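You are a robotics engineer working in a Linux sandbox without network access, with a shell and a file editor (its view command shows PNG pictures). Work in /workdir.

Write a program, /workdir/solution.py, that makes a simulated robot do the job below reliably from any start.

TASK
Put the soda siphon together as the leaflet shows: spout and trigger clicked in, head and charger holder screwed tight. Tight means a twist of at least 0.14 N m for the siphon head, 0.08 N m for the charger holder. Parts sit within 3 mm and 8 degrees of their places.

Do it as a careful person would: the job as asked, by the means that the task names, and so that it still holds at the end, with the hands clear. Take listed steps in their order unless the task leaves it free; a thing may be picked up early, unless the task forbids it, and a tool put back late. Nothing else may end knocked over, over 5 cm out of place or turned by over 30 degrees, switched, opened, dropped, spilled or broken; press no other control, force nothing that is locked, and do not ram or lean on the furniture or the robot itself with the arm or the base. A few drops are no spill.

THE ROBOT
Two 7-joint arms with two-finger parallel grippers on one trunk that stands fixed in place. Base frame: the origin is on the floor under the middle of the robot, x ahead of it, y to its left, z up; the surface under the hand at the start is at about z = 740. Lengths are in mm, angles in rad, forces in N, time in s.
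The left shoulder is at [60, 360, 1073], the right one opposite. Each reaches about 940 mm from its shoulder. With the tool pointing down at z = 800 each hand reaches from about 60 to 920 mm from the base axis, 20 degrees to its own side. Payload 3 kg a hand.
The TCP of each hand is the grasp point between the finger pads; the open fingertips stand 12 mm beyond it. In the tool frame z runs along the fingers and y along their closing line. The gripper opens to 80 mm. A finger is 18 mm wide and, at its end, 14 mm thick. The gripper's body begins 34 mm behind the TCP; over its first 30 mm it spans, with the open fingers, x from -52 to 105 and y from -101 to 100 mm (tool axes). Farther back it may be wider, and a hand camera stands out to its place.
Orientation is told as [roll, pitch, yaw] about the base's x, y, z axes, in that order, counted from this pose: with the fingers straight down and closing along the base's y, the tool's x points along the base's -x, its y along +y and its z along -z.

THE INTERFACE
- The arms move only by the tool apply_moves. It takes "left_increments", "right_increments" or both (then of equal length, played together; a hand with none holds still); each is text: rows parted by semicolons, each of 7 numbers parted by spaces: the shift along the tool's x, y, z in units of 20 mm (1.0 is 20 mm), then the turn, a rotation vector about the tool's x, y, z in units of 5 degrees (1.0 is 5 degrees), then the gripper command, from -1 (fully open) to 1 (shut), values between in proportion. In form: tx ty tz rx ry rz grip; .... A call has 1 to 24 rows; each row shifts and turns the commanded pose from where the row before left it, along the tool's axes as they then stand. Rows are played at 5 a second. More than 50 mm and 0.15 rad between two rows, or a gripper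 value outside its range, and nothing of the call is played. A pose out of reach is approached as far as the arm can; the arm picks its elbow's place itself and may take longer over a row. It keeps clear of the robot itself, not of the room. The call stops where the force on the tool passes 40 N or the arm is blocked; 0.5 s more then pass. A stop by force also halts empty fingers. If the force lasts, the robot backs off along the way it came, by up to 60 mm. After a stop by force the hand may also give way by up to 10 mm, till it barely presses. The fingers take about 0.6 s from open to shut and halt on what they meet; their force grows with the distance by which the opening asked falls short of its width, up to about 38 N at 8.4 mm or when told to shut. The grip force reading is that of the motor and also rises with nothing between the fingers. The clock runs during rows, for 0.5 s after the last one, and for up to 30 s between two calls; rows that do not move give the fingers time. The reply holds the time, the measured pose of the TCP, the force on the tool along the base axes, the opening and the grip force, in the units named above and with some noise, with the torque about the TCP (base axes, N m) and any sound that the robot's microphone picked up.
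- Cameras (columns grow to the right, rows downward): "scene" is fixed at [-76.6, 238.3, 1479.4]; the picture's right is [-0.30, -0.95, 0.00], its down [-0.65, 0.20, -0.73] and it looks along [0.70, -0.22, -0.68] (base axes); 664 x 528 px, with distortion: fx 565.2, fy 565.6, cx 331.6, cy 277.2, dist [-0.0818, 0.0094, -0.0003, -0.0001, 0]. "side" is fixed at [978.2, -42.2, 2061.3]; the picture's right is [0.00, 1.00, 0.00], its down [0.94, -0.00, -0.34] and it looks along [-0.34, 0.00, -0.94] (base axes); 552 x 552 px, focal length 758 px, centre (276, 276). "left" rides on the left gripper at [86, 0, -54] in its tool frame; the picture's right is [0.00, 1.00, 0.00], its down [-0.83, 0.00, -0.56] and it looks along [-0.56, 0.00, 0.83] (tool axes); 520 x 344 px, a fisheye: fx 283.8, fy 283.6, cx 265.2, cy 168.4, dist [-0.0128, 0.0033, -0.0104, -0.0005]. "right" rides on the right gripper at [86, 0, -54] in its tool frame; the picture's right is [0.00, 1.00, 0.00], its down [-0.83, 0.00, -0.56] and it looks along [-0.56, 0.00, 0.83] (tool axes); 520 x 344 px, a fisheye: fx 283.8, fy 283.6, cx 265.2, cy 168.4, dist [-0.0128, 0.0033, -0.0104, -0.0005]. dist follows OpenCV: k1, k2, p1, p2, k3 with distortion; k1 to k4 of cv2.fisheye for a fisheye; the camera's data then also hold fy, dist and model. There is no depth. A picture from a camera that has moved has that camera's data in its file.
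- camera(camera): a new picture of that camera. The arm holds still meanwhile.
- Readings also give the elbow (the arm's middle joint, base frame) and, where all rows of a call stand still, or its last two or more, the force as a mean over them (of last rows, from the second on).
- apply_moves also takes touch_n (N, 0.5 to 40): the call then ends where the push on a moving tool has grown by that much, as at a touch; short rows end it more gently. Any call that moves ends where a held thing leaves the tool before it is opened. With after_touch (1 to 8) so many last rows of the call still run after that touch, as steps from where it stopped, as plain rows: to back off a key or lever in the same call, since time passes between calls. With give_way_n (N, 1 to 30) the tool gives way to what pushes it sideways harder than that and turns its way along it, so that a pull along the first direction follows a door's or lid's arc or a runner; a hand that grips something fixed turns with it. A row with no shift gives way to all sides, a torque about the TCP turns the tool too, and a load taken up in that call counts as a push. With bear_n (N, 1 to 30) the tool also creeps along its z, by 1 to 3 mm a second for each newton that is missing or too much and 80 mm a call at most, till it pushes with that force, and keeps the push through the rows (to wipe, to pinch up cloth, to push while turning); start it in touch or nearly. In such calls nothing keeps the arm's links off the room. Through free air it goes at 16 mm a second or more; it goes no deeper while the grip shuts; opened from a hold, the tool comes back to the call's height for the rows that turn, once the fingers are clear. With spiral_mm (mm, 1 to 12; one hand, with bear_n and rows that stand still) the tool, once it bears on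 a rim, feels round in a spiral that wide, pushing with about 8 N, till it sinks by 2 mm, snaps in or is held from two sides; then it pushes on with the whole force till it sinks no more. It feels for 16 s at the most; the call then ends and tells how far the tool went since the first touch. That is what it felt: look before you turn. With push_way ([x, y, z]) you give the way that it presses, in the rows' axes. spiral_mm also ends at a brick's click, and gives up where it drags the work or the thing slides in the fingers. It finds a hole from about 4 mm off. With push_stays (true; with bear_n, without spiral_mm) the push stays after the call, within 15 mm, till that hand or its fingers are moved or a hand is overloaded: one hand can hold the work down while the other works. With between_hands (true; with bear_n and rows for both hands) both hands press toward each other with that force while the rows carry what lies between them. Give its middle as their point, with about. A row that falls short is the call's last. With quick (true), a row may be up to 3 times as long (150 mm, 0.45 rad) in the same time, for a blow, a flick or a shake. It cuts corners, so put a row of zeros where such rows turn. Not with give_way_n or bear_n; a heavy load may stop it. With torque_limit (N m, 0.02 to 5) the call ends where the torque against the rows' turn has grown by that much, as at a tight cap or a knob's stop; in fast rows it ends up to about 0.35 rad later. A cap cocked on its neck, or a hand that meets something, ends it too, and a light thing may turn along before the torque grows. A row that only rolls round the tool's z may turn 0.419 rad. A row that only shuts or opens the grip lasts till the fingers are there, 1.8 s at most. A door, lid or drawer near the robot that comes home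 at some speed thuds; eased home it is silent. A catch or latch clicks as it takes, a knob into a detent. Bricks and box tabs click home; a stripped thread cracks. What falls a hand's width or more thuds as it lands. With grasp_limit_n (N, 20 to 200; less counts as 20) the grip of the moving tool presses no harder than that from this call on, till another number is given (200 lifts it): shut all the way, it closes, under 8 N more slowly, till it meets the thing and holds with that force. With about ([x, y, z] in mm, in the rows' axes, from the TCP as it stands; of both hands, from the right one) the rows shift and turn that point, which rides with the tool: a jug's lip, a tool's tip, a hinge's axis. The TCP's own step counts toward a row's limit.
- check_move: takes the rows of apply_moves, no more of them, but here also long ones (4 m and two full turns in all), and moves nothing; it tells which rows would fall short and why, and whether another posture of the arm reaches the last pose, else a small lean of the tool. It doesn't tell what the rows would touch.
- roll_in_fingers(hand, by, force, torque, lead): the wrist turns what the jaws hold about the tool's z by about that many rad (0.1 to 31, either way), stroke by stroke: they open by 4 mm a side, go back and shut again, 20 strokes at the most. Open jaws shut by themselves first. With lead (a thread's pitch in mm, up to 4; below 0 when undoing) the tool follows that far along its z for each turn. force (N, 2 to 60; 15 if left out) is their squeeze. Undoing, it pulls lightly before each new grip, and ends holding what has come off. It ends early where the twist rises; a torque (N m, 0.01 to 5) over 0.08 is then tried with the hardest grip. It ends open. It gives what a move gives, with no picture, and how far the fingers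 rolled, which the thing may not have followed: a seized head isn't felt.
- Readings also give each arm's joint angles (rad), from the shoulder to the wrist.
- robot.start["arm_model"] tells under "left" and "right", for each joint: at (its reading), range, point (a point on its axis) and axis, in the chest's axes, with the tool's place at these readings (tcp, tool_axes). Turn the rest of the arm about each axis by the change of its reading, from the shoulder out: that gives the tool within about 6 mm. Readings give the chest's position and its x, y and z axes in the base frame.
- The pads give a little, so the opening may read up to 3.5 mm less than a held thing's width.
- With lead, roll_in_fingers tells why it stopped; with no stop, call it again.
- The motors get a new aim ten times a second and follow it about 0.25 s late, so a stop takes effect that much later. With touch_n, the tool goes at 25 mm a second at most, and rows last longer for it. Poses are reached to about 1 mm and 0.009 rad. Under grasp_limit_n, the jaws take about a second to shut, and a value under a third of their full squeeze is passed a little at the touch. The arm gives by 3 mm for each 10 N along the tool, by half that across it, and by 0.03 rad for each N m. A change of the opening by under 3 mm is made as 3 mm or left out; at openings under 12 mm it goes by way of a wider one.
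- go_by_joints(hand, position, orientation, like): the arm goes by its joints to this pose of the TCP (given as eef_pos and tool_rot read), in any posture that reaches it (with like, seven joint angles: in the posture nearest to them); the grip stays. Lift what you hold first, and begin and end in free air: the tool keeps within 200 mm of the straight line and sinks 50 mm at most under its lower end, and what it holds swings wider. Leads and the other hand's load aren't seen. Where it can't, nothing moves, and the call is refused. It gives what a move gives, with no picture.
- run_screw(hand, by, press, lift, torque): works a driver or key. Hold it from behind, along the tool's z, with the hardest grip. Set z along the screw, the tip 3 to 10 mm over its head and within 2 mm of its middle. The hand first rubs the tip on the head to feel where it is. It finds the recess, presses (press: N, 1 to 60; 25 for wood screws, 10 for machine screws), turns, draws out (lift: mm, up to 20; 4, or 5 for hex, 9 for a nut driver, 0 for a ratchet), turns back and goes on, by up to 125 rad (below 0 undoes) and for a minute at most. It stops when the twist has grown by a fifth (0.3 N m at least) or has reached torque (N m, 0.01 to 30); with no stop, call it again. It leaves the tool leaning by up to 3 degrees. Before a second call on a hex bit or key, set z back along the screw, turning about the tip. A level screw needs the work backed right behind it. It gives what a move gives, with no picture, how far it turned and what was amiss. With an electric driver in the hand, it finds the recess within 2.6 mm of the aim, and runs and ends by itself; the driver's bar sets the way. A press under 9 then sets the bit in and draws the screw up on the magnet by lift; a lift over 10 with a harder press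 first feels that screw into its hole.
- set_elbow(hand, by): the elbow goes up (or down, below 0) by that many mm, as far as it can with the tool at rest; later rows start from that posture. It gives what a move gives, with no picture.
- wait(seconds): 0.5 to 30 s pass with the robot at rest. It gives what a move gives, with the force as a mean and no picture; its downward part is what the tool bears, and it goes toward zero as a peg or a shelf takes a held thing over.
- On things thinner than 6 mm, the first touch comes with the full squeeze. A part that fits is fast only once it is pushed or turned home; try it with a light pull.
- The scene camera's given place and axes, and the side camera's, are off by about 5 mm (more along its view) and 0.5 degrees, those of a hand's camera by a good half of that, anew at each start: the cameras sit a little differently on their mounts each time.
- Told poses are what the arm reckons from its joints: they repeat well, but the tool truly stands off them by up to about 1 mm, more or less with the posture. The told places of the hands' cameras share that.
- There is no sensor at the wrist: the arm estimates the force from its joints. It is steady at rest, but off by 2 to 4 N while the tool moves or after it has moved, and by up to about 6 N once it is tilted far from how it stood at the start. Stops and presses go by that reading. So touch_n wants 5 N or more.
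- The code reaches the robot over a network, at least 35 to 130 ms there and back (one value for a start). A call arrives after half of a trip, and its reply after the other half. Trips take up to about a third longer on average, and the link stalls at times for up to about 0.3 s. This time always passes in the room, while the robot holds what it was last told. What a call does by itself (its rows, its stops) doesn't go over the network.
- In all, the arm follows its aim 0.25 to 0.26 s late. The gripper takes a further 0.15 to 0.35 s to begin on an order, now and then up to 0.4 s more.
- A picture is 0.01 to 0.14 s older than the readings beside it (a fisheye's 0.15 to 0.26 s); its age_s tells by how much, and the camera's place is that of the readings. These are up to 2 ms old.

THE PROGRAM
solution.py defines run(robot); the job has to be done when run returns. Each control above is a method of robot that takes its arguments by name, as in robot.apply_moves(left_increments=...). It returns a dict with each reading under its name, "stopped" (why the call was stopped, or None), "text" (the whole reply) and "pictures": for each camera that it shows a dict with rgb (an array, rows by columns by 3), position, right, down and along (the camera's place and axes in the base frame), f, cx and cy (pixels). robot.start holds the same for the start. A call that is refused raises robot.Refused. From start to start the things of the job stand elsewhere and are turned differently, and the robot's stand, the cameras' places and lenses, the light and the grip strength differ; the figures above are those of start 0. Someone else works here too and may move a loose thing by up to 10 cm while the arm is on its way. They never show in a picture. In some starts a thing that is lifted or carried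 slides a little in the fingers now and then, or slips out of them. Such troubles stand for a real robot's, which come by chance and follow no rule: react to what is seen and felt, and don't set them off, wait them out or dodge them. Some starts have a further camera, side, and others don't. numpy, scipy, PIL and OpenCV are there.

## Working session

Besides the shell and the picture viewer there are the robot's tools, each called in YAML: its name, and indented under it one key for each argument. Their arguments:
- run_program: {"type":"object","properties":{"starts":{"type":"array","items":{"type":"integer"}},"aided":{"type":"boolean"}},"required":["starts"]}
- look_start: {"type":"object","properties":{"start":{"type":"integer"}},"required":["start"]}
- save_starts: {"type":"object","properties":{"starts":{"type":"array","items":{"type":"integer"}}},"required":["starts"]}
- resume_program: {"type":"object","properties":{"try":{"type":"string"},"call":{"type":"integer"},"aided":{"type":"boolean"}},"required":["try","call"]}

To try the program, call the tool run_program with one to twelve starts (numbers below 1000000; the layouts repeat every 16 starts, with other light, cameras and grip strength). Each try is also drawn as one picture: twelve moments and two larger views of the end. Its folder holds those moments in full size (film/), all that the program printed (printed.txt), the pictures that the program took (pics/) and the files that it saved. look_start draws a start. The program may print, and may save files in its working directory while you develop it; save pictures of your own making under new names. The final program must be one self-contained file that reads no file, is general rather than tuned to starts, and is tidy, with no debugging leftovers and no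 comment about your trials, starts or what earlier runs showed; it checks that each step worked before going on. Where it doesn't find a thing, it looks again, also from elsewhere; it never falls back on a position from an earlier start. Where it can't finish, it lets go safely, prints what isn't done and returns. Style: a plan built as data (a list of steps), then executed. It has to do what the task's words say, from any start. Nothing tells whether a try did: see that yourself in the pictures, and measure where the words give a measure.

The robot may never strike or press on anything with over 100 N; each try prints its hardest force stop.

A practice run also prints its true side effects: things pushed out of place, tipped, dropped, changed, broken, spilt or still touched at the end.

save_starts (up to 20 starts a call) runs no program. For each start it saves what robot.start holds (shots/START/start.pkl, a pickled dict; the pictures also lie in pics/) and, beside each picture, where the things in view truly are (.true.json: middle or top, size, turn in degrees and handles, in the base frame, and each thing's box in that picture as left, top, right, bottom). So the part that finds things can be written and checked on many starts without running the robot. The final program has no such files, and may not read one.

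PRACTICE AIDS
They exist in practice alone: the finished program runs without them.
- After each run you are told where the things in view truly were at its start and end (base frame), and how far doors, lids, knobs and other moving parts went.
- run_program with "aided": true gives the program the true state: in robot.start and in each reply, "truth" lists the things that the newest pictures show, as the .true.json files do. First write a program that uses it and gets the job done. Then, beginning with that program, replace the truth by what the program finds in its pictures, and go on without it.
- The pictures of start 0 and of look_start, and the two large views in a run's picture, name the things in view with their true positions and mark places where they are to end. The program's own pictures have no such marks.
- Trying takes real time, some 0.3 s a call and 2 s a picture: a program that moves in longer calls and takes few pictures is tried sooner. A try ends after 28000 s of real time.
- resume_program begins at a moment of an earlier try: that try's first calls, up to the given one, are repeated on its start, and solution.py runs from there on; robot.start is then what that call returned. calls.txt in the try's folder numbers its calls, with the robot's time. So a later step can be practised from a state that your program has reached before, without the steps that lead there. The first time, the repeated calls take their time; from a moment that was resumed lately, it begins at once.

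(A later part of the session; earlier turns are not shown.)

```bash
cd /workdir && cat dev.py pl1.py pl2.py fd2.py build.py exp.py; ls; ls v | head -100
```

```text
import build,pickle,time,sys,glob,json
exec(build.source(only=getattr(sys,'ONLY',None)))
np.set_printoptions(precision=2,suppress=True,linewidth=200)
def mkviews(D):
    off={h:np.mean([d['pic']['position']-(pose(d['tool'][:3,3],axes_zy(d['pic']['along'],d['pic']['down'])@CAMERA_MOUNT[:3,:3].T)@CAMERA_MOUNT)[:3,3] for d in D if d['hand']==h],0) for h in HANDS}
    V=[]
    for d in D:
        p=d['pic']; T=pose(p['position']-off[d['hand']],axes_zy(p['along'],p['down']))@inverse(CAMERA_MOUNT)
        v=View(p,d['hand'],T,d.get('opening',80)); v.tag=d['tag']; v.truth=d.get('truth'); V.append(v)
    return V
def apply_cal(V,mounts,offs):
    for v in V:
        v.tool=pose(offs[v.hand])@v.tool; v.frame=v.tool@mounts[v.hand]; v.__dict__.pop('free',None)
def draw(view,shape,place,half=60,scale=4,blockers=(),centre=None,text=''):
    pts,px,n,w=view.outline(shape,place,blockers)
    c=view.project(carry(place,shape.middle) if centre is None else centre); x0,y0=np.round(c).astype(int)-half
    im=cv2.warpAffine(view.rgb[:,:,::-1],np.array([[scale,0,-(x0-0.5)*scale-0.5],[0,scale,-(y0-0.5)*scale-0.5]],float),(int(2*half*scale),int(2*half*scale)),flags=cv2.INTER_CUBIC)
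    for p in px:
        q=(p-[x0-0.5,y0-0.5])*scale-0.5; cv2.circle(im,(int(round(q[0])),int(round(q[1]))),1,(0,255,0),-1)
    cv2.putText(im,text,(3,13),0,0.45,(0,255,255),1)
    return im
def sheet(ims,out,cols):
    ims=list(ims)
    while len(ims)%cols: ims.append(ims[0]*0)
    cv2.imwrite(out,np.vstack([np.hstack(ims[i:i+cols]) for i in range(0,len(ims),cols)]))
def loadv(f):
    V=[]
    for d in pickle.load(open(f,'rb')):
        v=View(d['pic'],d['hand'],d['tool'],d['opening']); v.frame=d['frame']; v.tag=d['tag']; v.n=d['n']; v.truth=d.get('truth'); v.fits=d.get('fits',[]); V.append(v)
    return V
def drawfits(v,fits,half=100,scale=2.5,centre=None,text=''):
    c=v.project(np.array(centre,float)) if centre is not None else np.array([260,172]); x0,y0=np.round(c).astype(int)-half
    im=cv2.warpAffine(v.rgb[:,:,::-1],np.array([[scale,0,-(x0-0.5)*scale-0.5],[0,scale,-(y0-0.5)*scale-0.5]],float),(int(2*half*scale),int(2*half*scale)),flags=cv2.INTER_CUBIC)
    for k,(n,P) in enumerate(fits):
        for p in v.outline(SHAPES[n],P)[1]:
            q=(p-[x0-0.5,y0-0.5])*scale-0.5; cv2.circle(im,(int(round(q[0])),int(round(q[1]))),1,[(0,255,0),(255,0,255),(0,255,255),(255,255,0)][k%4],-1)
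    cv2.putText(im,text,(3,13),0,0.45,(0,255,255),1)
    return im
NAMES={'siphon bottle':'bottle','white filler sleeve':'sleeve','orange seal':'seal','dip tube':'tube','soda charger':'charger','siphon head':'head','steel spout':'spout','red trigger':'trigger','charger holder':'holder','drying block':'block'}
def survey_file(s): return glob.glob(f'/workdir/runs/01[67]_start{s}/data.pkl')[0]
def survey(s):
    import os
    V=loadv(survey_file(s)); f=f'/workdir/v/cal{s}.pkl'
    if not os.path.exists(f): pickle.dump(calibrate(V),open(f,'wb'))
    m,o,spots=pickle.load(open(f,'rb')); apply_cal(V,m,o); T={}
    for v in V:
        for t in v.truth or []: T[NAMES.get(t['name'],t['name']+str(round(t['yaw'],-1)))]=t
    return V,T,spots
import sys; sys.ONLY='abcdefghi'
from dev import *
def offline(s):
    st=pickle.load(open(f'shots/{s%16}/start.pkl','rb'))
    class R: start=st
    b=Body(R); z,P,C=pickle.load(open(f'v/scene{s}.pkl','rb')); sc=Scene(z,P,clutter=[Solid(f,h) for f,h in C]); k=Scout(Pilot(b,sc))
    k.ground=np.vstack([carry(p,SHAPES[n].middle)[:2] for n,p in P.items()]); return Porter(k)
def tilt(T): return round(angle_between(T[:3,2],-Z))
if __name__=='__main__':
  if len(sys.argv)==1:
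    for n in PINCHES: G=grips(n); print(n,len(G),len({g.kind for g in G}),len({g.kind for g in G if g.final}))
  for s in map(int,sys.argv[1:]):
    po=offline(s); sc=po.scene; out=[]; t=time.time()
    for n in JOINTS:
        try:
            r,g,ready,taken=po.plan_pick(n); h=r.hand; o=f'{n[:3]} {h[0]}{tilt(r.poses[-1])} {r.merit:.0f}'
            sc.away.add(n); po.pilot.loads[h]=Load(n,inverse(g.pose),g.width)
            if taken: po.meeting(h,taken); o+=' H'
            po.pilot.loads[h]=None
            if taken: h=OTHER[h]; g=taken
            if ready:
                w=po.way_in(h,n,inverse(g.pose),g.width); o+=f' >{tilt(w.poses[-1])} {w.merit:.0f}'; P=w.poses[-1]@inverse(g.pose); P[2,3]=sc.home(n)[2,3]
            else: o+=f' MOVE w{g.width}'; P=sc.home(n)
        except Trouble as e: o=f'{n}: {e}'.upper(); P=sc.home(n)
        po.pilot.loads=dict.fromkeys(HANDS); sc.note(n,P); sc.siphon.append(n); out.append(o)
    print(s,round(time.time()-t),' | '.join(out),flush=True)
from pl1 import *
CASES=[(18,'spout'),(19,'trigger'),(21,'seal'),(22,'spout'),(23,'seal'),(23,'spout'),(23,'trigger'),(26,'trigger'),(28,'seal'),(28,'trigger'),(29,'sleeve'),(29,'seal'),(29,'spout'),(29,'holder'),(30,'seal')]
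def stage(s,n):
    po=offline(s); sc=po.scene
    for m in JOINTS:
        if m==n: break
        sc.note(m,sc.home(m)); sc.siphon.append(m)
    return po
def picture(s,n):
    po=stage(s,n); sc=po.scene; c=carry(sc.places[n],SHAPES[n].middle); im=np.full((320,320,3),255,np.uint8)
    g=lattice((-159.5,-159.5),(159.5,159.5),1).reshape(320,320,2)
    for z,col in ((745,200),(765,160),(790,110),(850,60),(950,0)):
        p=np.dstack([c[0]-g[...,0],c[1]-g[...,1],np.full((320,320),z)])
        for k,S in enumerate((sc.clutter[:1],sc.hulls(set(sc.places)-{n}))):
            im[np.min([q.distance(p) for q in S],0)<0]=(255,col,col) if k==0 else (col,col,col)
    p[...,2]=c[2]; im[np.min([q.distance(p) for q in sc.hulls([n])],0)<0]=(0,0,255)
    for a in po.body.arms.values():
        d=unit((a.shoulder-c)[:2])*40; cv2.line(im,(160,160),(int(160-d[1]),int(160-d[0])),(0,160,0),1)
    cv2.putText(im,f"{s} {n} "+' '.join(f"{norm((a.shoulder-c)[:2]):.0f}" for a in po.body.arms.values()),(3,15),0,0.5,(0,0,200),1); cv2.rectangle(im,(0,0),(319,319),(0,0,0),1); return im
if __name__=='__main__':
  if sys.argv[1]=='p': sheet([picture(s,n) for s,n in CASES],sys.argv[2],4); sys.exit()
  for s,n in CASES[int(sys.argv[1])::2]:
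    po=stage(s,n); sc=po.scene; c=carry(sc.places[n],SHAPES[n].middle); out=[]
    cnt=lambda:[len(po.ways_to(h,n)) for h in HANDS]
    for m in list(sc.places):
        if m!=n and m not in sc.siphon[1:] and norm((carry(sc.places[m],SHAPES[m].middle)-c)[:2])<220:
            G=sc.group(m); sc.away|=set(G); k=cnt(); sc.away-=set(G)
            if sum(k): out.append((m,k))
    C=sc.clutter; sc.clutter=[]; out.append(('leaflet',cnt())); sc.clutter=C
    print(s,n,cnt(),out,flush=True)
import sys; sys.ONLY='abcdefgh'
from dev import *
def offline(s):
    st=pickle.load(open(f'shots/{s%16}/start.pkl','rb'))
    class R: start=st
    b=Body(R); sc=Scene(); p=Pilot(b,sc); return Scout(p)
if __name__=='__main__':
  _spot=Scout.spot; _note=best_of
  for s in map(int,sys.argv[1:]):
    V,T,sp=survey(s); k=offline(s); k.middle[1]=T['bottle']['centre'][1]; t=time.time(); sc=k.scene; k.map(V[2:],sp); out=[]
    for n in SEARCH_ORDER+('block',):
        if not sc.knows(n): out.append(n+' MISSING'); continue
        P=sc.places[n]; c=carry(P,SHAPES[n].middle); d=norm(c[:2]-T[n]['centre'][:2]); bl=sc.blockers(n)
        f=fit(SHAPES[n],P,k.sightings[n],(.1,.1,.1,0,0,0),1,bl); j=judged(n,f,k.sightings[n],bl)
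        out.append(f"{n[:3]} {f.score*100:.0f},{j.score*100:.0f}/{d:.0f}")
    pickle.dump((sc.table,sc.places,[(c.frame,c.half) for c in sc.clutter]),open(f'v/scene{s}.pkl','wb'))
    print(s,round(time.time()-t),round(sc.table,1),' | '.join(out),flush=True)
import glob,sys
def source(extra=(),only=None):
    fs=sorted(glob.glob('/workdir/src/*.py'))
    if only: fs=[f for f in fs if f.split('/')[-1][0] in only]
    return ''.join(open(f).read() for f in list(fs)+list(extra))
if __name__=='__main__':
    open('/workdir/solution.py','w').write(source(sys.argv[1:]))

import pickle,time
np.set_printoptions(precision=2,suppress=True,linewidth=200)
class Dev(Body):
    n=0; data=[]; tag=''
    def call(self,control,**a):
        self.n+=1
        r=super().call(control,**a)
        if control=='camera': self.pic=r
        elif control!='wait' or a['seconds']!=0.5:
            hs=[h for h in HANDS if f'{h}_increments' in a or a.get('hand')==h] or HANDS
            opt={k:v for k,v in a.items() if 'incre' not in k and k not in('like','position','orientation','hand')}
            for h in hs:
                print(self.n,round(r['clock']),control[:5],opt or '',h[0],'p',self.tool(h)[:3,3].round(1),'r',np.degrees(r[h+'_tool_rot']).round(1),'F',r[h+'_ft_force'],'M',r[h+'_moment'],'op',r[h+'_opening'],r[h+'_finger_force'],'q7',round(r[h+'_joint angles'][6],2),'STOP' if r['stopped'] else '',(r['stopped'] or '')[:90])
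            known=('clock','chest','left_','right_','left joints','right joints','stopped in')
            for line in r['text'].split('\n'):
                if line.strip() and not line.startswith(known): print('     |',line[:300])
        return r
    def look(self,h):
        v=super().look(h); r=self.pic
        self.data.append(dict(hand=h,tag=self.tag,n=self.n,pic=r['pictures'][h],tool=v.tool,frame=v.frame,opening=v.opening,truth=r.get('truth')))
        v.n=self.n
        for t in r.get('truth') or []:
            if t['name']!='leaflet' and t['centre'][2]>815 and ('bottle' not in t['name'] or t['tilt'] or (t['centre'],t['yaw'])!=getattr(self,'bt',0)) and not ('tube' in t['name'] and t['centre'][2]==839): print('     T',t['name'],t['centre'],t['yaw'],t['tilt'],t['foot_top_z'])
            if 'bottle' in t['name']: self.bt=(t['centre'],t['yaw'])
        return v
def down(p,yaw=0): return pose(p)@turn(Z,yaw)@pose(axes=TOOL_DOWN)
def leaflet_solids(c,yaw):
    F=pose(c)@turn(Z,yaw); a=np.degrees(np.arctan2(265,150))
    return [box((-210,0,-3),(210,305,3),F@shift(0,-96,-133)@turn(X,a)),box((-210,55,-133),(210,97,133),F)]
def setup4(robot):
    b=Dev(robot); b.mounts=MOUNT; b.offsets={'left':OFF['left']-[0.14,-0.9,0.35],'right':OFF['right']-[-0.32,0.14,-0.08]}
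    sc=Scene(740.2,dict(PL),leaflet_solids([716,-207,873],-177)+leaflet_solids([500,-441,873],0))
    return b,sc,Pilot(b,sc)
def resume4(robot,asked,**places):
    st=pickle.load(open('/workdir/shots/4/start.pkl','rb'))
    for k in st:
        if k not in robot.start: robot.start[k]=st[k]
    b,sc,p=setup4(robot); b.asked.update(asked)
    b.errors={'left':(np.array([0.14,-0.9,0.35]),np.eye(3)),'right':(np.array([-0.32,0.14,-0.08]),np.eye(3))}
    sc.places.update(places)
    return b,sc,p
build.py
cal0.py
cd1.py
crop.py
cs.py
dev.py
dims.py
dims2.py
e1.py
e2.py
e3.py
e4.py
e5.py
exp.py
fd1.py
fd2.py
fing.py
grid.py
lib0.py
lib1.py
lib2.py
lib3.py
mont.py
or1.py
par.pkl
pics
pl1.py
pl2.py
po.pkl
ray.py
runs
s4.py
shapes0.py
shots
solution.py
sp1.py
src
src_v1
start0
sv.py
t1.py
t2.py
t3.py
tmp1.py
v
a1.png
cal16.pkl
cal17.pkl
cal18.pkl
cal19.pkl
cal20.pkl
cal21.pkl
cal22.pkl
cal23.pkl
cal24.pkl
cal25.pkl
cal26.pkl
cal27.pkl
cal28.pkl
cal29.pkl
cal30.pkl
cal31.pkl
d1.png
d2.png
fing.png
fing2.png
leaf.png
lean1.png
o1.txt
o2.txt
or1.png
parts.png
sc_all0.png
sc_all1.png
sc_all2.png
scene16.pkl
scene17.pkl
scene18.pkl
scene19.pkl
scene20.pkl
scene21.pkl
scene22.pkl
scene23.pkl
scene24.pkl
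scene25.pkl
scene26.pkl
scene27.pkl
scene28.pkl
scene29.pkl
scene30.pkl
scene31.pkl
scenes1.png
sides.png
sp1.png
sv25.png
tight1.png
tight2.png
wrist2.png
```

```bash
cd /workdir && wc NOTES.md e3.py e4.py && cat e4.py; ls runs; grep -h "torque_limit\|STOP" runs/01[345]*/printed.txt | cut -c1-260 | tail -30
```

```text
  19  609 3766 NOTES.md
  39  137 3141 e3.py
  17   54 1150 e4.py
  75  800 8057 total
def run(robot):
    B=pose((415.3,-46.3,740)); H=B@shift(z=165.2)@turn(Z,-47)
    b,sc,p=resume4(robot,{'right':20,'left':45},bottle=B,head=H,spout=H@SOCKETS['spout'],trigger=H@SOCKETS['trigger'],charger=H@shift(z=46)); h='left'; o='right'
    try:
        def tr():
            r=b.call('camera',camera=o); T={t['name']:t for t in r['truth']}
            a,c,d=T['charger holder'],T['siphon bottle'],T['siphon head']; print('   T holder',a['centre'],a['yaw'],a['tilt'],a['foot_top_z'],'bottle',c['centre'],c['yaw'],c['tilt'],'rel',(a['yaw']-d['yaw'])%360,'head-bottle',(d['yaw']-c['yaw'])%360,T.get('soda charger',{}).get('foot_top_z')); return c['yaw']
        y0=tr()
        for k in range(7):
            b.play(h,[turn(Z,-22.5)]*12); b.follow(h,[pose((417,-46.3,1016),b.tool(h)[:3,:3])]); b.jaws(h,0)
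            st=b.play(h,[turn(Z,22.5)]*12,bear_n=15,torque_limit=0.25); y=tr()
            if st or abs(y-y0)>15: break
            b.jaws(h,45)
        for f in (15,22,22,28,28): b.play(h,[turn(Z,2)]*3,bear_n=f); tr()
        b.jaws(h,60); sink(b,h,-80,40); b.look(o); b.look(h)
    finally:
        pickle.dump(b.data,open('data.pkl','wb'))
002_start0
003_start0
004_start0
005_start13
006_start0
006_start12
006_start2
006_start3
007_start11
007_start4
008_start4
009_start4
010_start4
011_start4
012_start4
013_start4
014_start4
015_start4
016_start16
016_start17
016_start18
016_start19
016_start20
016_start21
016_start22
016_start23
016_start24
016_start25
016_start26
016_start27
017_start28
017_start29
017_start30
017_start31
3 436 apply {'touch_n': 5} l p [391.3 -70.7 979.1] r [   0.     0.1 -139. ] F [-0.2, 3.3, 1.6] M [-0.31, -0.15, -0.03] op 0.0 14.4 q7 -1.5 STOP stopped in row 5 (left hand): the force on the tool changed by as much as was asked; the c
37 480 apply {'touch_n': 5} l p [ 414.8  -45.3 1003.1] r [  0.4 -16.8 -49.1] F [0.1, 0.1, -1.1] M [-0.04, -0.07, 0.08] op 17.3 23.7 q7 0.0 STOP stopped in row 9 (left hand): the force on the tool changed by as much as was asked; the c
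84 536 apply {'touch_n': 5} l p [ 414.6  -42.7 1014.6] r [  0.7 -47.1 132.2] F [0.3, 3.9, -0.3] M [-0.25, 0.13, 0.22] op 0.0 18.7 q7 -3.1 STOP stopped in row 6 (left hand): the force on the tool changed by as much as was asked; the c
99 554 apply {'bear_n': 18, 'torque_limit': 0.2} l p [ 417.4  -47.4 1016.1] r [  0.2  -0.2 -26.7] F [-0.6, 0.1, 2.2] M [0.08, -0.03, -0.06] op 16.3 23.7 q7 0.39 STOP stopped in row 3 (left hand): the torque grew by the amount asked; the commanded pose is n
49 550 apply {'touch_n': 5} l p [ 416.6  -45.8 1015.1] r [  0.  -64.9 163.1] F [0.3, 2.1, -1.1] M [0.05, 0.33, 0.17] op 29.0 24.0 q7 -2.67 STOP stopped in row 7 (left hand): the force on the tool changed by as much as was asked; the c
64 571 apply {'bear_n': 15, 'torque_limit': 0.25} l p [ 418.   -46.8 1014.2] r [  0.2   0.3 120. ] F [-0.7, 4.6, 14.1] M [-0.29, 0.11, -0.05] op 29.6 24.0 q7 -3.33  
5 582 apply {'bear_n': 15, 'torque_limit': 0.25} l p [ 417.5  -46.3 1014. ] r [  0.1   0.5 120.1] F [-2.7, 3.5, 14.7] M [-0.07, -0.05, 0.0] op 29.4 23.9 q7 -3.33  
11 595 apply {'bear_n': 15, 'torque_limit': 0.25} l p [ 418.   -46.5 1013.9] r [  0.    0.4 119.9] F [-3.0, 3.6, 11.8] M [-0.08, -0.19, 0.14] op 29.4 24.2 q7 -3.32  
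17 608 apply {'bear_n': 15, 'torque_limit': 0.25} l p [ 418.7  -45.8 1013.7] r [ -0.1   0.1 134.8] F [0.0, 1.8, 0.2] M [-0.05, -0.04, 0.07] op 29.4 23.7 q7 -3.06 STOP stopped in row 12 (left hand): the torque grew by the amount asked; the commanded pose is 
```

```bash
cd /workdir && cut -c1-230 runs/015_start4/printed.txt | tail -32; echo; grep -n "bear_n\|T siphon head\|T head" runs/01[012]_start4/printed.txt | cut -c1-235 | tail -40
```

```text
10 589 apply  l p [ 417.5  -46.3 1015.8] r [ 0.  -0.1 29.8] F [0.2, 2.2, -0.3] M [-0.15, 0.14, -0.11] op 29.4 24.1 q7 1.38  
11 595 apply {'bear_n': 15, 'torque_limit': 0.25} l p [ 418.   -46.5 1013.9] r [  0.    0.4 119.9] F [-3.0, 3.6, 11.8] M [-0.08, -0.19, 0.14] op 29.4 24.2 q7 -3.32  
   T holder [418.0, -47.0, 988.0] 176.0 0 [950.0, 1025.0] bottle [417.0, -46.0, 830.0] -84.0 0 rel 44.0 head-bottle 216.0 [951.0, 1016.0]
13 597 apply  l p [ 418.1  -46.5 1013.9] r [  0.    0.3 119.9] F [-1.7, 0.6, -0.2] M [-0.03, -0.19, 0.13] op 45.4 0.0 q7 -3.33  
14 600 apply  l p [ 417.2  -46.3 1006. ] r [ 0.4  0.1 30.5] F [0.1, 0.8, -1.1] M [-0.05, 0.05, 0.02] op 45.4 0.0 q7 1.4  
15 600 apply  l p [ 417.2  -46.2 1015.1] r [ 0.3  0.1 30. ] F [-0.9, -0.5, 0.4] M [0.07, -0.15, -0.1] op 45.4 0.0 q7 1.39  
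16 602 apply  l p [ 417.1  -46.1 1015.1] r [ 0.3  0.1 30. ] F [-0.8, 0.1, 0.6] M [0.02, -0.19, -0.1] op 29.4 24.0 q7 1.39  
17 608 apply {'bear_n': 15, 'torque_limit': 0.25} l p [ 418.7  -45.8 1013.7] r [ -0.1   0.1 134.8] F [0.0, 1.8, 0.2] M [-0.05, -0.04, 0.07] op 29.4 23.7 q7 -3.06 STOP stopped in row 12 (left hand): the torque grew by the amount as
   T holder [418.0, -46.0, 987.0] -80.0 0 [949.0, 1024.0] bottle [418.0, -46.0, 830.0] -80.0 0 rel 144.0 head-bottle 216.0 [951.0, 1016.0]
19 609 apply {'bear_n': 15} l p [ 420.2  -47.1 1013.3] r [ -0.1   0.6 129. ] F [-1.2, 4.5, 15.1] M [-0.21, 0.01, 0.02] op 29.4 24.1 q7 -3.16  
   T holder [420.0, -47.0, 987.0] -85.0 0 [949.0, 1024.0] bottle [420.0, -47.0, 830.0] -83.0 0 rel 142.0 head-bottle 216.0 [951.0, 1016.0]
21 610 apply {'bear_n': 22} l p [ 420.6  -47.6 1011.7] r [ -0.2   0.9 123.1] F [-0.6, 4.3, 19.2] M [-0.27, -0.12, 0.32] op 29.4 24.1 q7 -3.27  
   T holder [420.0, -47.0, 986.0] -90.0 0 [949.0, 1024.0] bottle [420.0, -47.0, 830.0] -84.0 0 rel 138.0 head-bottle 216.0 [951.0, 1016.0]
23 612 apply {'bear_n': 22} l p [ 420.6  -48.4 1011.2] r [ -0.2   0.9 117.3] F [1.6, 2.3, 22.1] M [-0.12, 0.08, 0.28] op 29.4 24.4 q7 -3.37  
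   T holder [420.0, -48.0, 986.0] -95.0 0 [949.0, 1024.0] bottle [421.0, -48.0, 830.0] -86.0 0 rel 135.0 head-bottle 216.0 [951.0, 1016.0]
25 613 apply {'bear_n': 28} l p [ 419.6  -50.  1011.1] r [ -0.2   0.9 111.3] F [1.0, 1.5, 27.6] M [-0.32, 0.38, 0.37] op 29.4 23.9 q7 -3.47  
   T holder [419.0, -50.0, 986.0] -101.0 0 [949.0, 1024.0] bottle [420.0, -50.0, 830.0] -92.0 0 rel 135.0 head-bottle 216.0 [951.0, 1016.0]
27 614 apply {'bear_n': 28} l p [ 419.2  -49.7 1011. ] r [ -0.2   0.9 105.4] F [-2.7, 0.3, 28.9] M [-0.23, 0.17, 0.51] op 29.4 24.0 q7 -3.57  
   T holder [419.0, -49.0, 986.0] -107.0 0 [949.0, 1024.0] bottle [419.0, -50.0, 830.0] -97.0 0 rel 135.0 head-bottle 215.0 [951.0, 1016.0]
29 616 apply  l p [ 418.8  -50.5 1011.3] r [ -0.1   0.9 105.4] F [-0.7, 1.4, 0.9] M [-0.17, -0.04, 0.12] op 60.5 0.1 q7 -3.57  
30 617 apply  l p [ 418.7  -47.5 1076. ] r [ -0.2   0.2 104.9] F [0.1, 0.1, -2.2] M [0.03, 0.0, -0.15] op 60.5 0.0 q7 -3.61  
     T siphon bottle [419.0, -50.0, 830.0] -97.0 0 [740.0, 920.0]
     T soda charger [419.0, -51.0, 983.0] -29.0 0 [951.0, 1016.0]
     T siphon head [417.0, -51.0, 933.0] 118.0 0 [905.0, 961.0]
     T steel spout [465.0, -26.0, 950.0] 118.0 0 [935.0, 965.0]
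     T red trigger [371.0, -76.0, 954.0] 118.0 0 [935.0, 974.0]
     T charger holder [419.0, -50.0, 986.0] -107.0 0 [949.0, 1024.0]
     T soda charger [419.0, -51.0, 983.0] -29.0 0 [951.0, 1016.0]
     T siphon head [417.0, -51.0, 933.0] 118.0 0 [905.0, 961.0]
     T steel spout [465.0, -26.0, 950.0] 118.0 0 [935.0, 965.0]
     T red trigger [371.0, -76.0, 954.0] 118.0 0 [935.0, 974.0]
     T charger holder [419.0, -50.0, 986.0] -107.0 0 [949.0, 1024.0]

runs/011_start4/printed.txt:17:   T head [418.0, -48.0, 933.0] -180.0 0 [905.0, 961.0] bottle [418.0, -46.0, 830.0] -48.0 0 rel 228.0
runs/011_start4/printed.txt:18:18 249 apply {'bear_n': 15} l p [417.3 -45.9 934.7] r [   0.5   -0.3 -108.2] F [-0.4, -1.1, 15.3] M [0.02, 0.1, 0.06] op 49.8 23.6 q7 -0.87  
runs/011_start4/printed.txt:19:   T head [417.0, -48.0, 933.0] 165.0 0 [905.0, 961.0] bottle [418.0, -46.0, 830.0] -53.0 0 rel 218.0
runs/011_start4/printed.txt:20:20 250 apply {'bear_n': 15} l p [417.6 -46.2 934. ] r [   0.4   -0.1 -122.9] F [-0.4, 1.4, 16.2] M [-0.13, 0.23, 0.18] op 49.6 23.8 q7 -1.11  
runs/011_start4/printed.txt:21:   T head [417.0, -48.0, 933.0] 152.0 0 [905.0, 961.0] bottle [418.0, -46.0, 830.0] -64.0 0 rel 216.0
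runs/011_start4/printed.txt:22:22 251 apply {'bear_n': 30} l p [418.  -46.7 932.4] r [   0.1   -0.2 -128.5] F [-0.5, 3.6, 27.8] M [0.0, 0.52, 0.58] op 49.3 22.9 q7 -1.2  
runs/011_start4/printed.txt:23:   T head [417.0, -48.0, 933.0] 149.0 0 [905.0, 961.0] bottle [418.0, -47.0, 830.0] -67.0 0 rel 216.0
runs/011_start4/printed.txt:24:24 252 apply {'bear_n': 30} l p [417.5 -47.5 932.6] r [   0.1    0.  -134.4] F [-2.4, 3.1, 30.2] M [0.09, 0.38, 0.6] op 49.3 22.9 q7 -1.29  
runs/011_start4/printed.txt:25:   T head [417.0, -49.0, 933.0] 143.0 0 [905.0, 961.0] bottle [418.0, -48.0, 830.0] -73.0 0 rel 216.0
runs/011_start4/printed.txt:26:26 254 apply {'bear_n': 30} l p [417.4 -47.2 932.6] r [   0.1    0.  -140.5] F [-2.1, 0.0, 27.2] M [-0.01, 0.23, 0.43] op 49.3 22.8 q7 -1.39  
runs/011_start4/printed.txt:27:   T head [416.0, -49.0, 933.0] 137.0 0 [905.0, 961.0] bottle [418.0, -47.0, 830.0] -79.0 0 rel 216.0
runs/011_start4/printed.txt:28:28 255 apply {'bear_n': 30} l p [417.4 -47.2 932.6] r [   0.1    0.1 -146.6] F [-0.9, 0.6, 30.2] M [0.11, 0.33, 0.39] op 49.3 23.2 q7 -1.49  
runs/011_start4/printed.txt:29:   T head [416.0, -49.0, 933.0] 131.0 0 [905.0, 961.0] bottle [418.0, -47.0, 830.0] -85.0 0 rel 216.0
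runs/012_start4/printed.txt:4:     T siphon head [416.0, -49.0, 933.0] 130.0 0 [905.0, 961.0]
runs/012_start4/printed.txt:5:     T siphon head [416.0, -49.0, 933.0] 130.0 0 [905.0, 961.0]
runs/012_start4/printed.txt:16:     T siphon head [416.0, -49.0, 933.0] 130.0 0 [905.0, 961.0]
runs/012_start4/printed.txt:29:     T siphon head [416.0, -49.0, 933.0] 130.0 0 [905.0, 961.0]
runs/012_start4/printed.txt:31:     T siphon head [416.0, -49.0, 933.0] 130.0 0 [905.0, 961.0]
runs/012_start4/printed.txt:46:     T siphon head [416.0, -49.0, 933.0] 130.0 0 [905.0, 961.0]
runs/012_start4/printed.txt:48:     T siphon head [416.0, -49.0, 933.0] 130.0 0 [905.0, 961.0]
runs/012_start4/printed.txt:64:     T siphon head [416.0, -49.0, 933.0] 131.0 0 [905.0, 961.0]
runs/012_start4/printed.txt:67:49 316 apply {'bear_n': 4} r p [442.2 -26.  968.7] r [ 0.1 -0.1 40.3] F [0.0, 2.7, 1.6] M [-0.25, -0.06, -0.07] op 13.4 23.4 q7 0.01  
runs/012_start4/printed.txt:69:50 318 apply {'bear_n': 8} r p [442.2 -25.9 963.9] r [ 0.  -0.4 40.3] F [2.3, 2.7, 8.0] M [-0.2, -0.12, 0.15] op 13.4 24.4 q7 0.02  
runs/012_start4/printed.txt:71:51 320 apply {'bear_n': 12} r p [442.5 -25.7 963.7] r [ 0.1 -0.4 40.4] F [1.3, 2.4, 10.6] M [-0.26, 0.1, 0.13] op 13.4 24.3 q7 0.01  
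runs/012_start4/printed.txt:73:52 321 apply {'bear_n': 16} r p [442.7 -25.5 962.7] r [ 0.1 -0.5 40.3] F [1.8, 1.1, 14.3] M [-0.29, -0.01, 0.04] op 13.4 23.6 q7 0.02  
runs/012_start4/printed.txt:76:53 323 apply {'bear_n': 22} r p [443.3 -25.1 962.4] r [ 0.  -0.6 40.3] F [0.0, 0.4, 21.2] M [-0.37, -0.03, 0.06] op 13.4 24.1 q7 0.02  
runs/012_start4/printed.txt:78:54 324 apply {'bear_n': 28} r p [443.5 -24.9 960.2] r [ 0.  -0.6 40.4] F [-0.1, -0.8, 27.7] M [-0.25, 0.04, 0.03] op 13.4 23.3 q7 0.02  
runs/012_start4/printed.txt:81:     T siphon head [417.0, -48.0, 933.0] 130.0 0 [905.0, 961.0]
runs/012_start4/printed.txt:91:     T siphon head [416.0, -48.0, 933.0] 131.0 0 [905.0, 961.0]
runs/012_start4/printed.txt:93:     T siphon head [416.0, -48.0, 933.0] 131.0 0 [905.0, 961.0]
runs/012_start4/printed.txt:103:     T siphon head [416.0, -48.0, 933.0] 131.0 0 [905.0, 961.0]
runs/012_start4/printed.txt:117:     T siphon head [416.0, -48.0, 933.0] 131.0 0 [905.0, 961.0]
runs/012_start4/printed.txt:120:     T siphon head [416.0, -48.0, 933.0] 131.0 0 [905.0, 961.0]
runs/012_start4/printed.txt:136:     T siphon head [416.0, -48.0, 933.0] 131.0 0 [905.0, 961.0]
runs/012_start4/printed.txt:139:     T siphon head [416.0, -48.0, 933.0] 131.0 0 [905.0, 961.0]
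runs/012_start4/printed.txt:148:     T siphon head [416.0, -48.0, 933.0] 131.0 0 [905.0, 961.0]
runs/012_start4/printed.txt:152:106 412 apply {'bear_n': 20, 'spiral_mm': 3} l p [388.7 -72.  962. ] r [  -0.1   -0.5 -140.2] F [-2.6, -0.9, 7.7] M [-0.03, 0.1, -0.01] op 15.4 23.4 q7 -1.49  
runs/012_start4/printed.txt:155:     T siphon head [416.0, -49.0, 933.0] 131.0 0 [905.0, 961.0]
runs/012_start4/printed.txt:165:     T siphon head [416.0, -49.0, 933.0] 131.0 0 [905.0, 961.0]
runs/012_start4/printed.txt:168:     T siphon head [416.0, -49.0, 933.0] 131.0 0 [905.0, 961.0]
```

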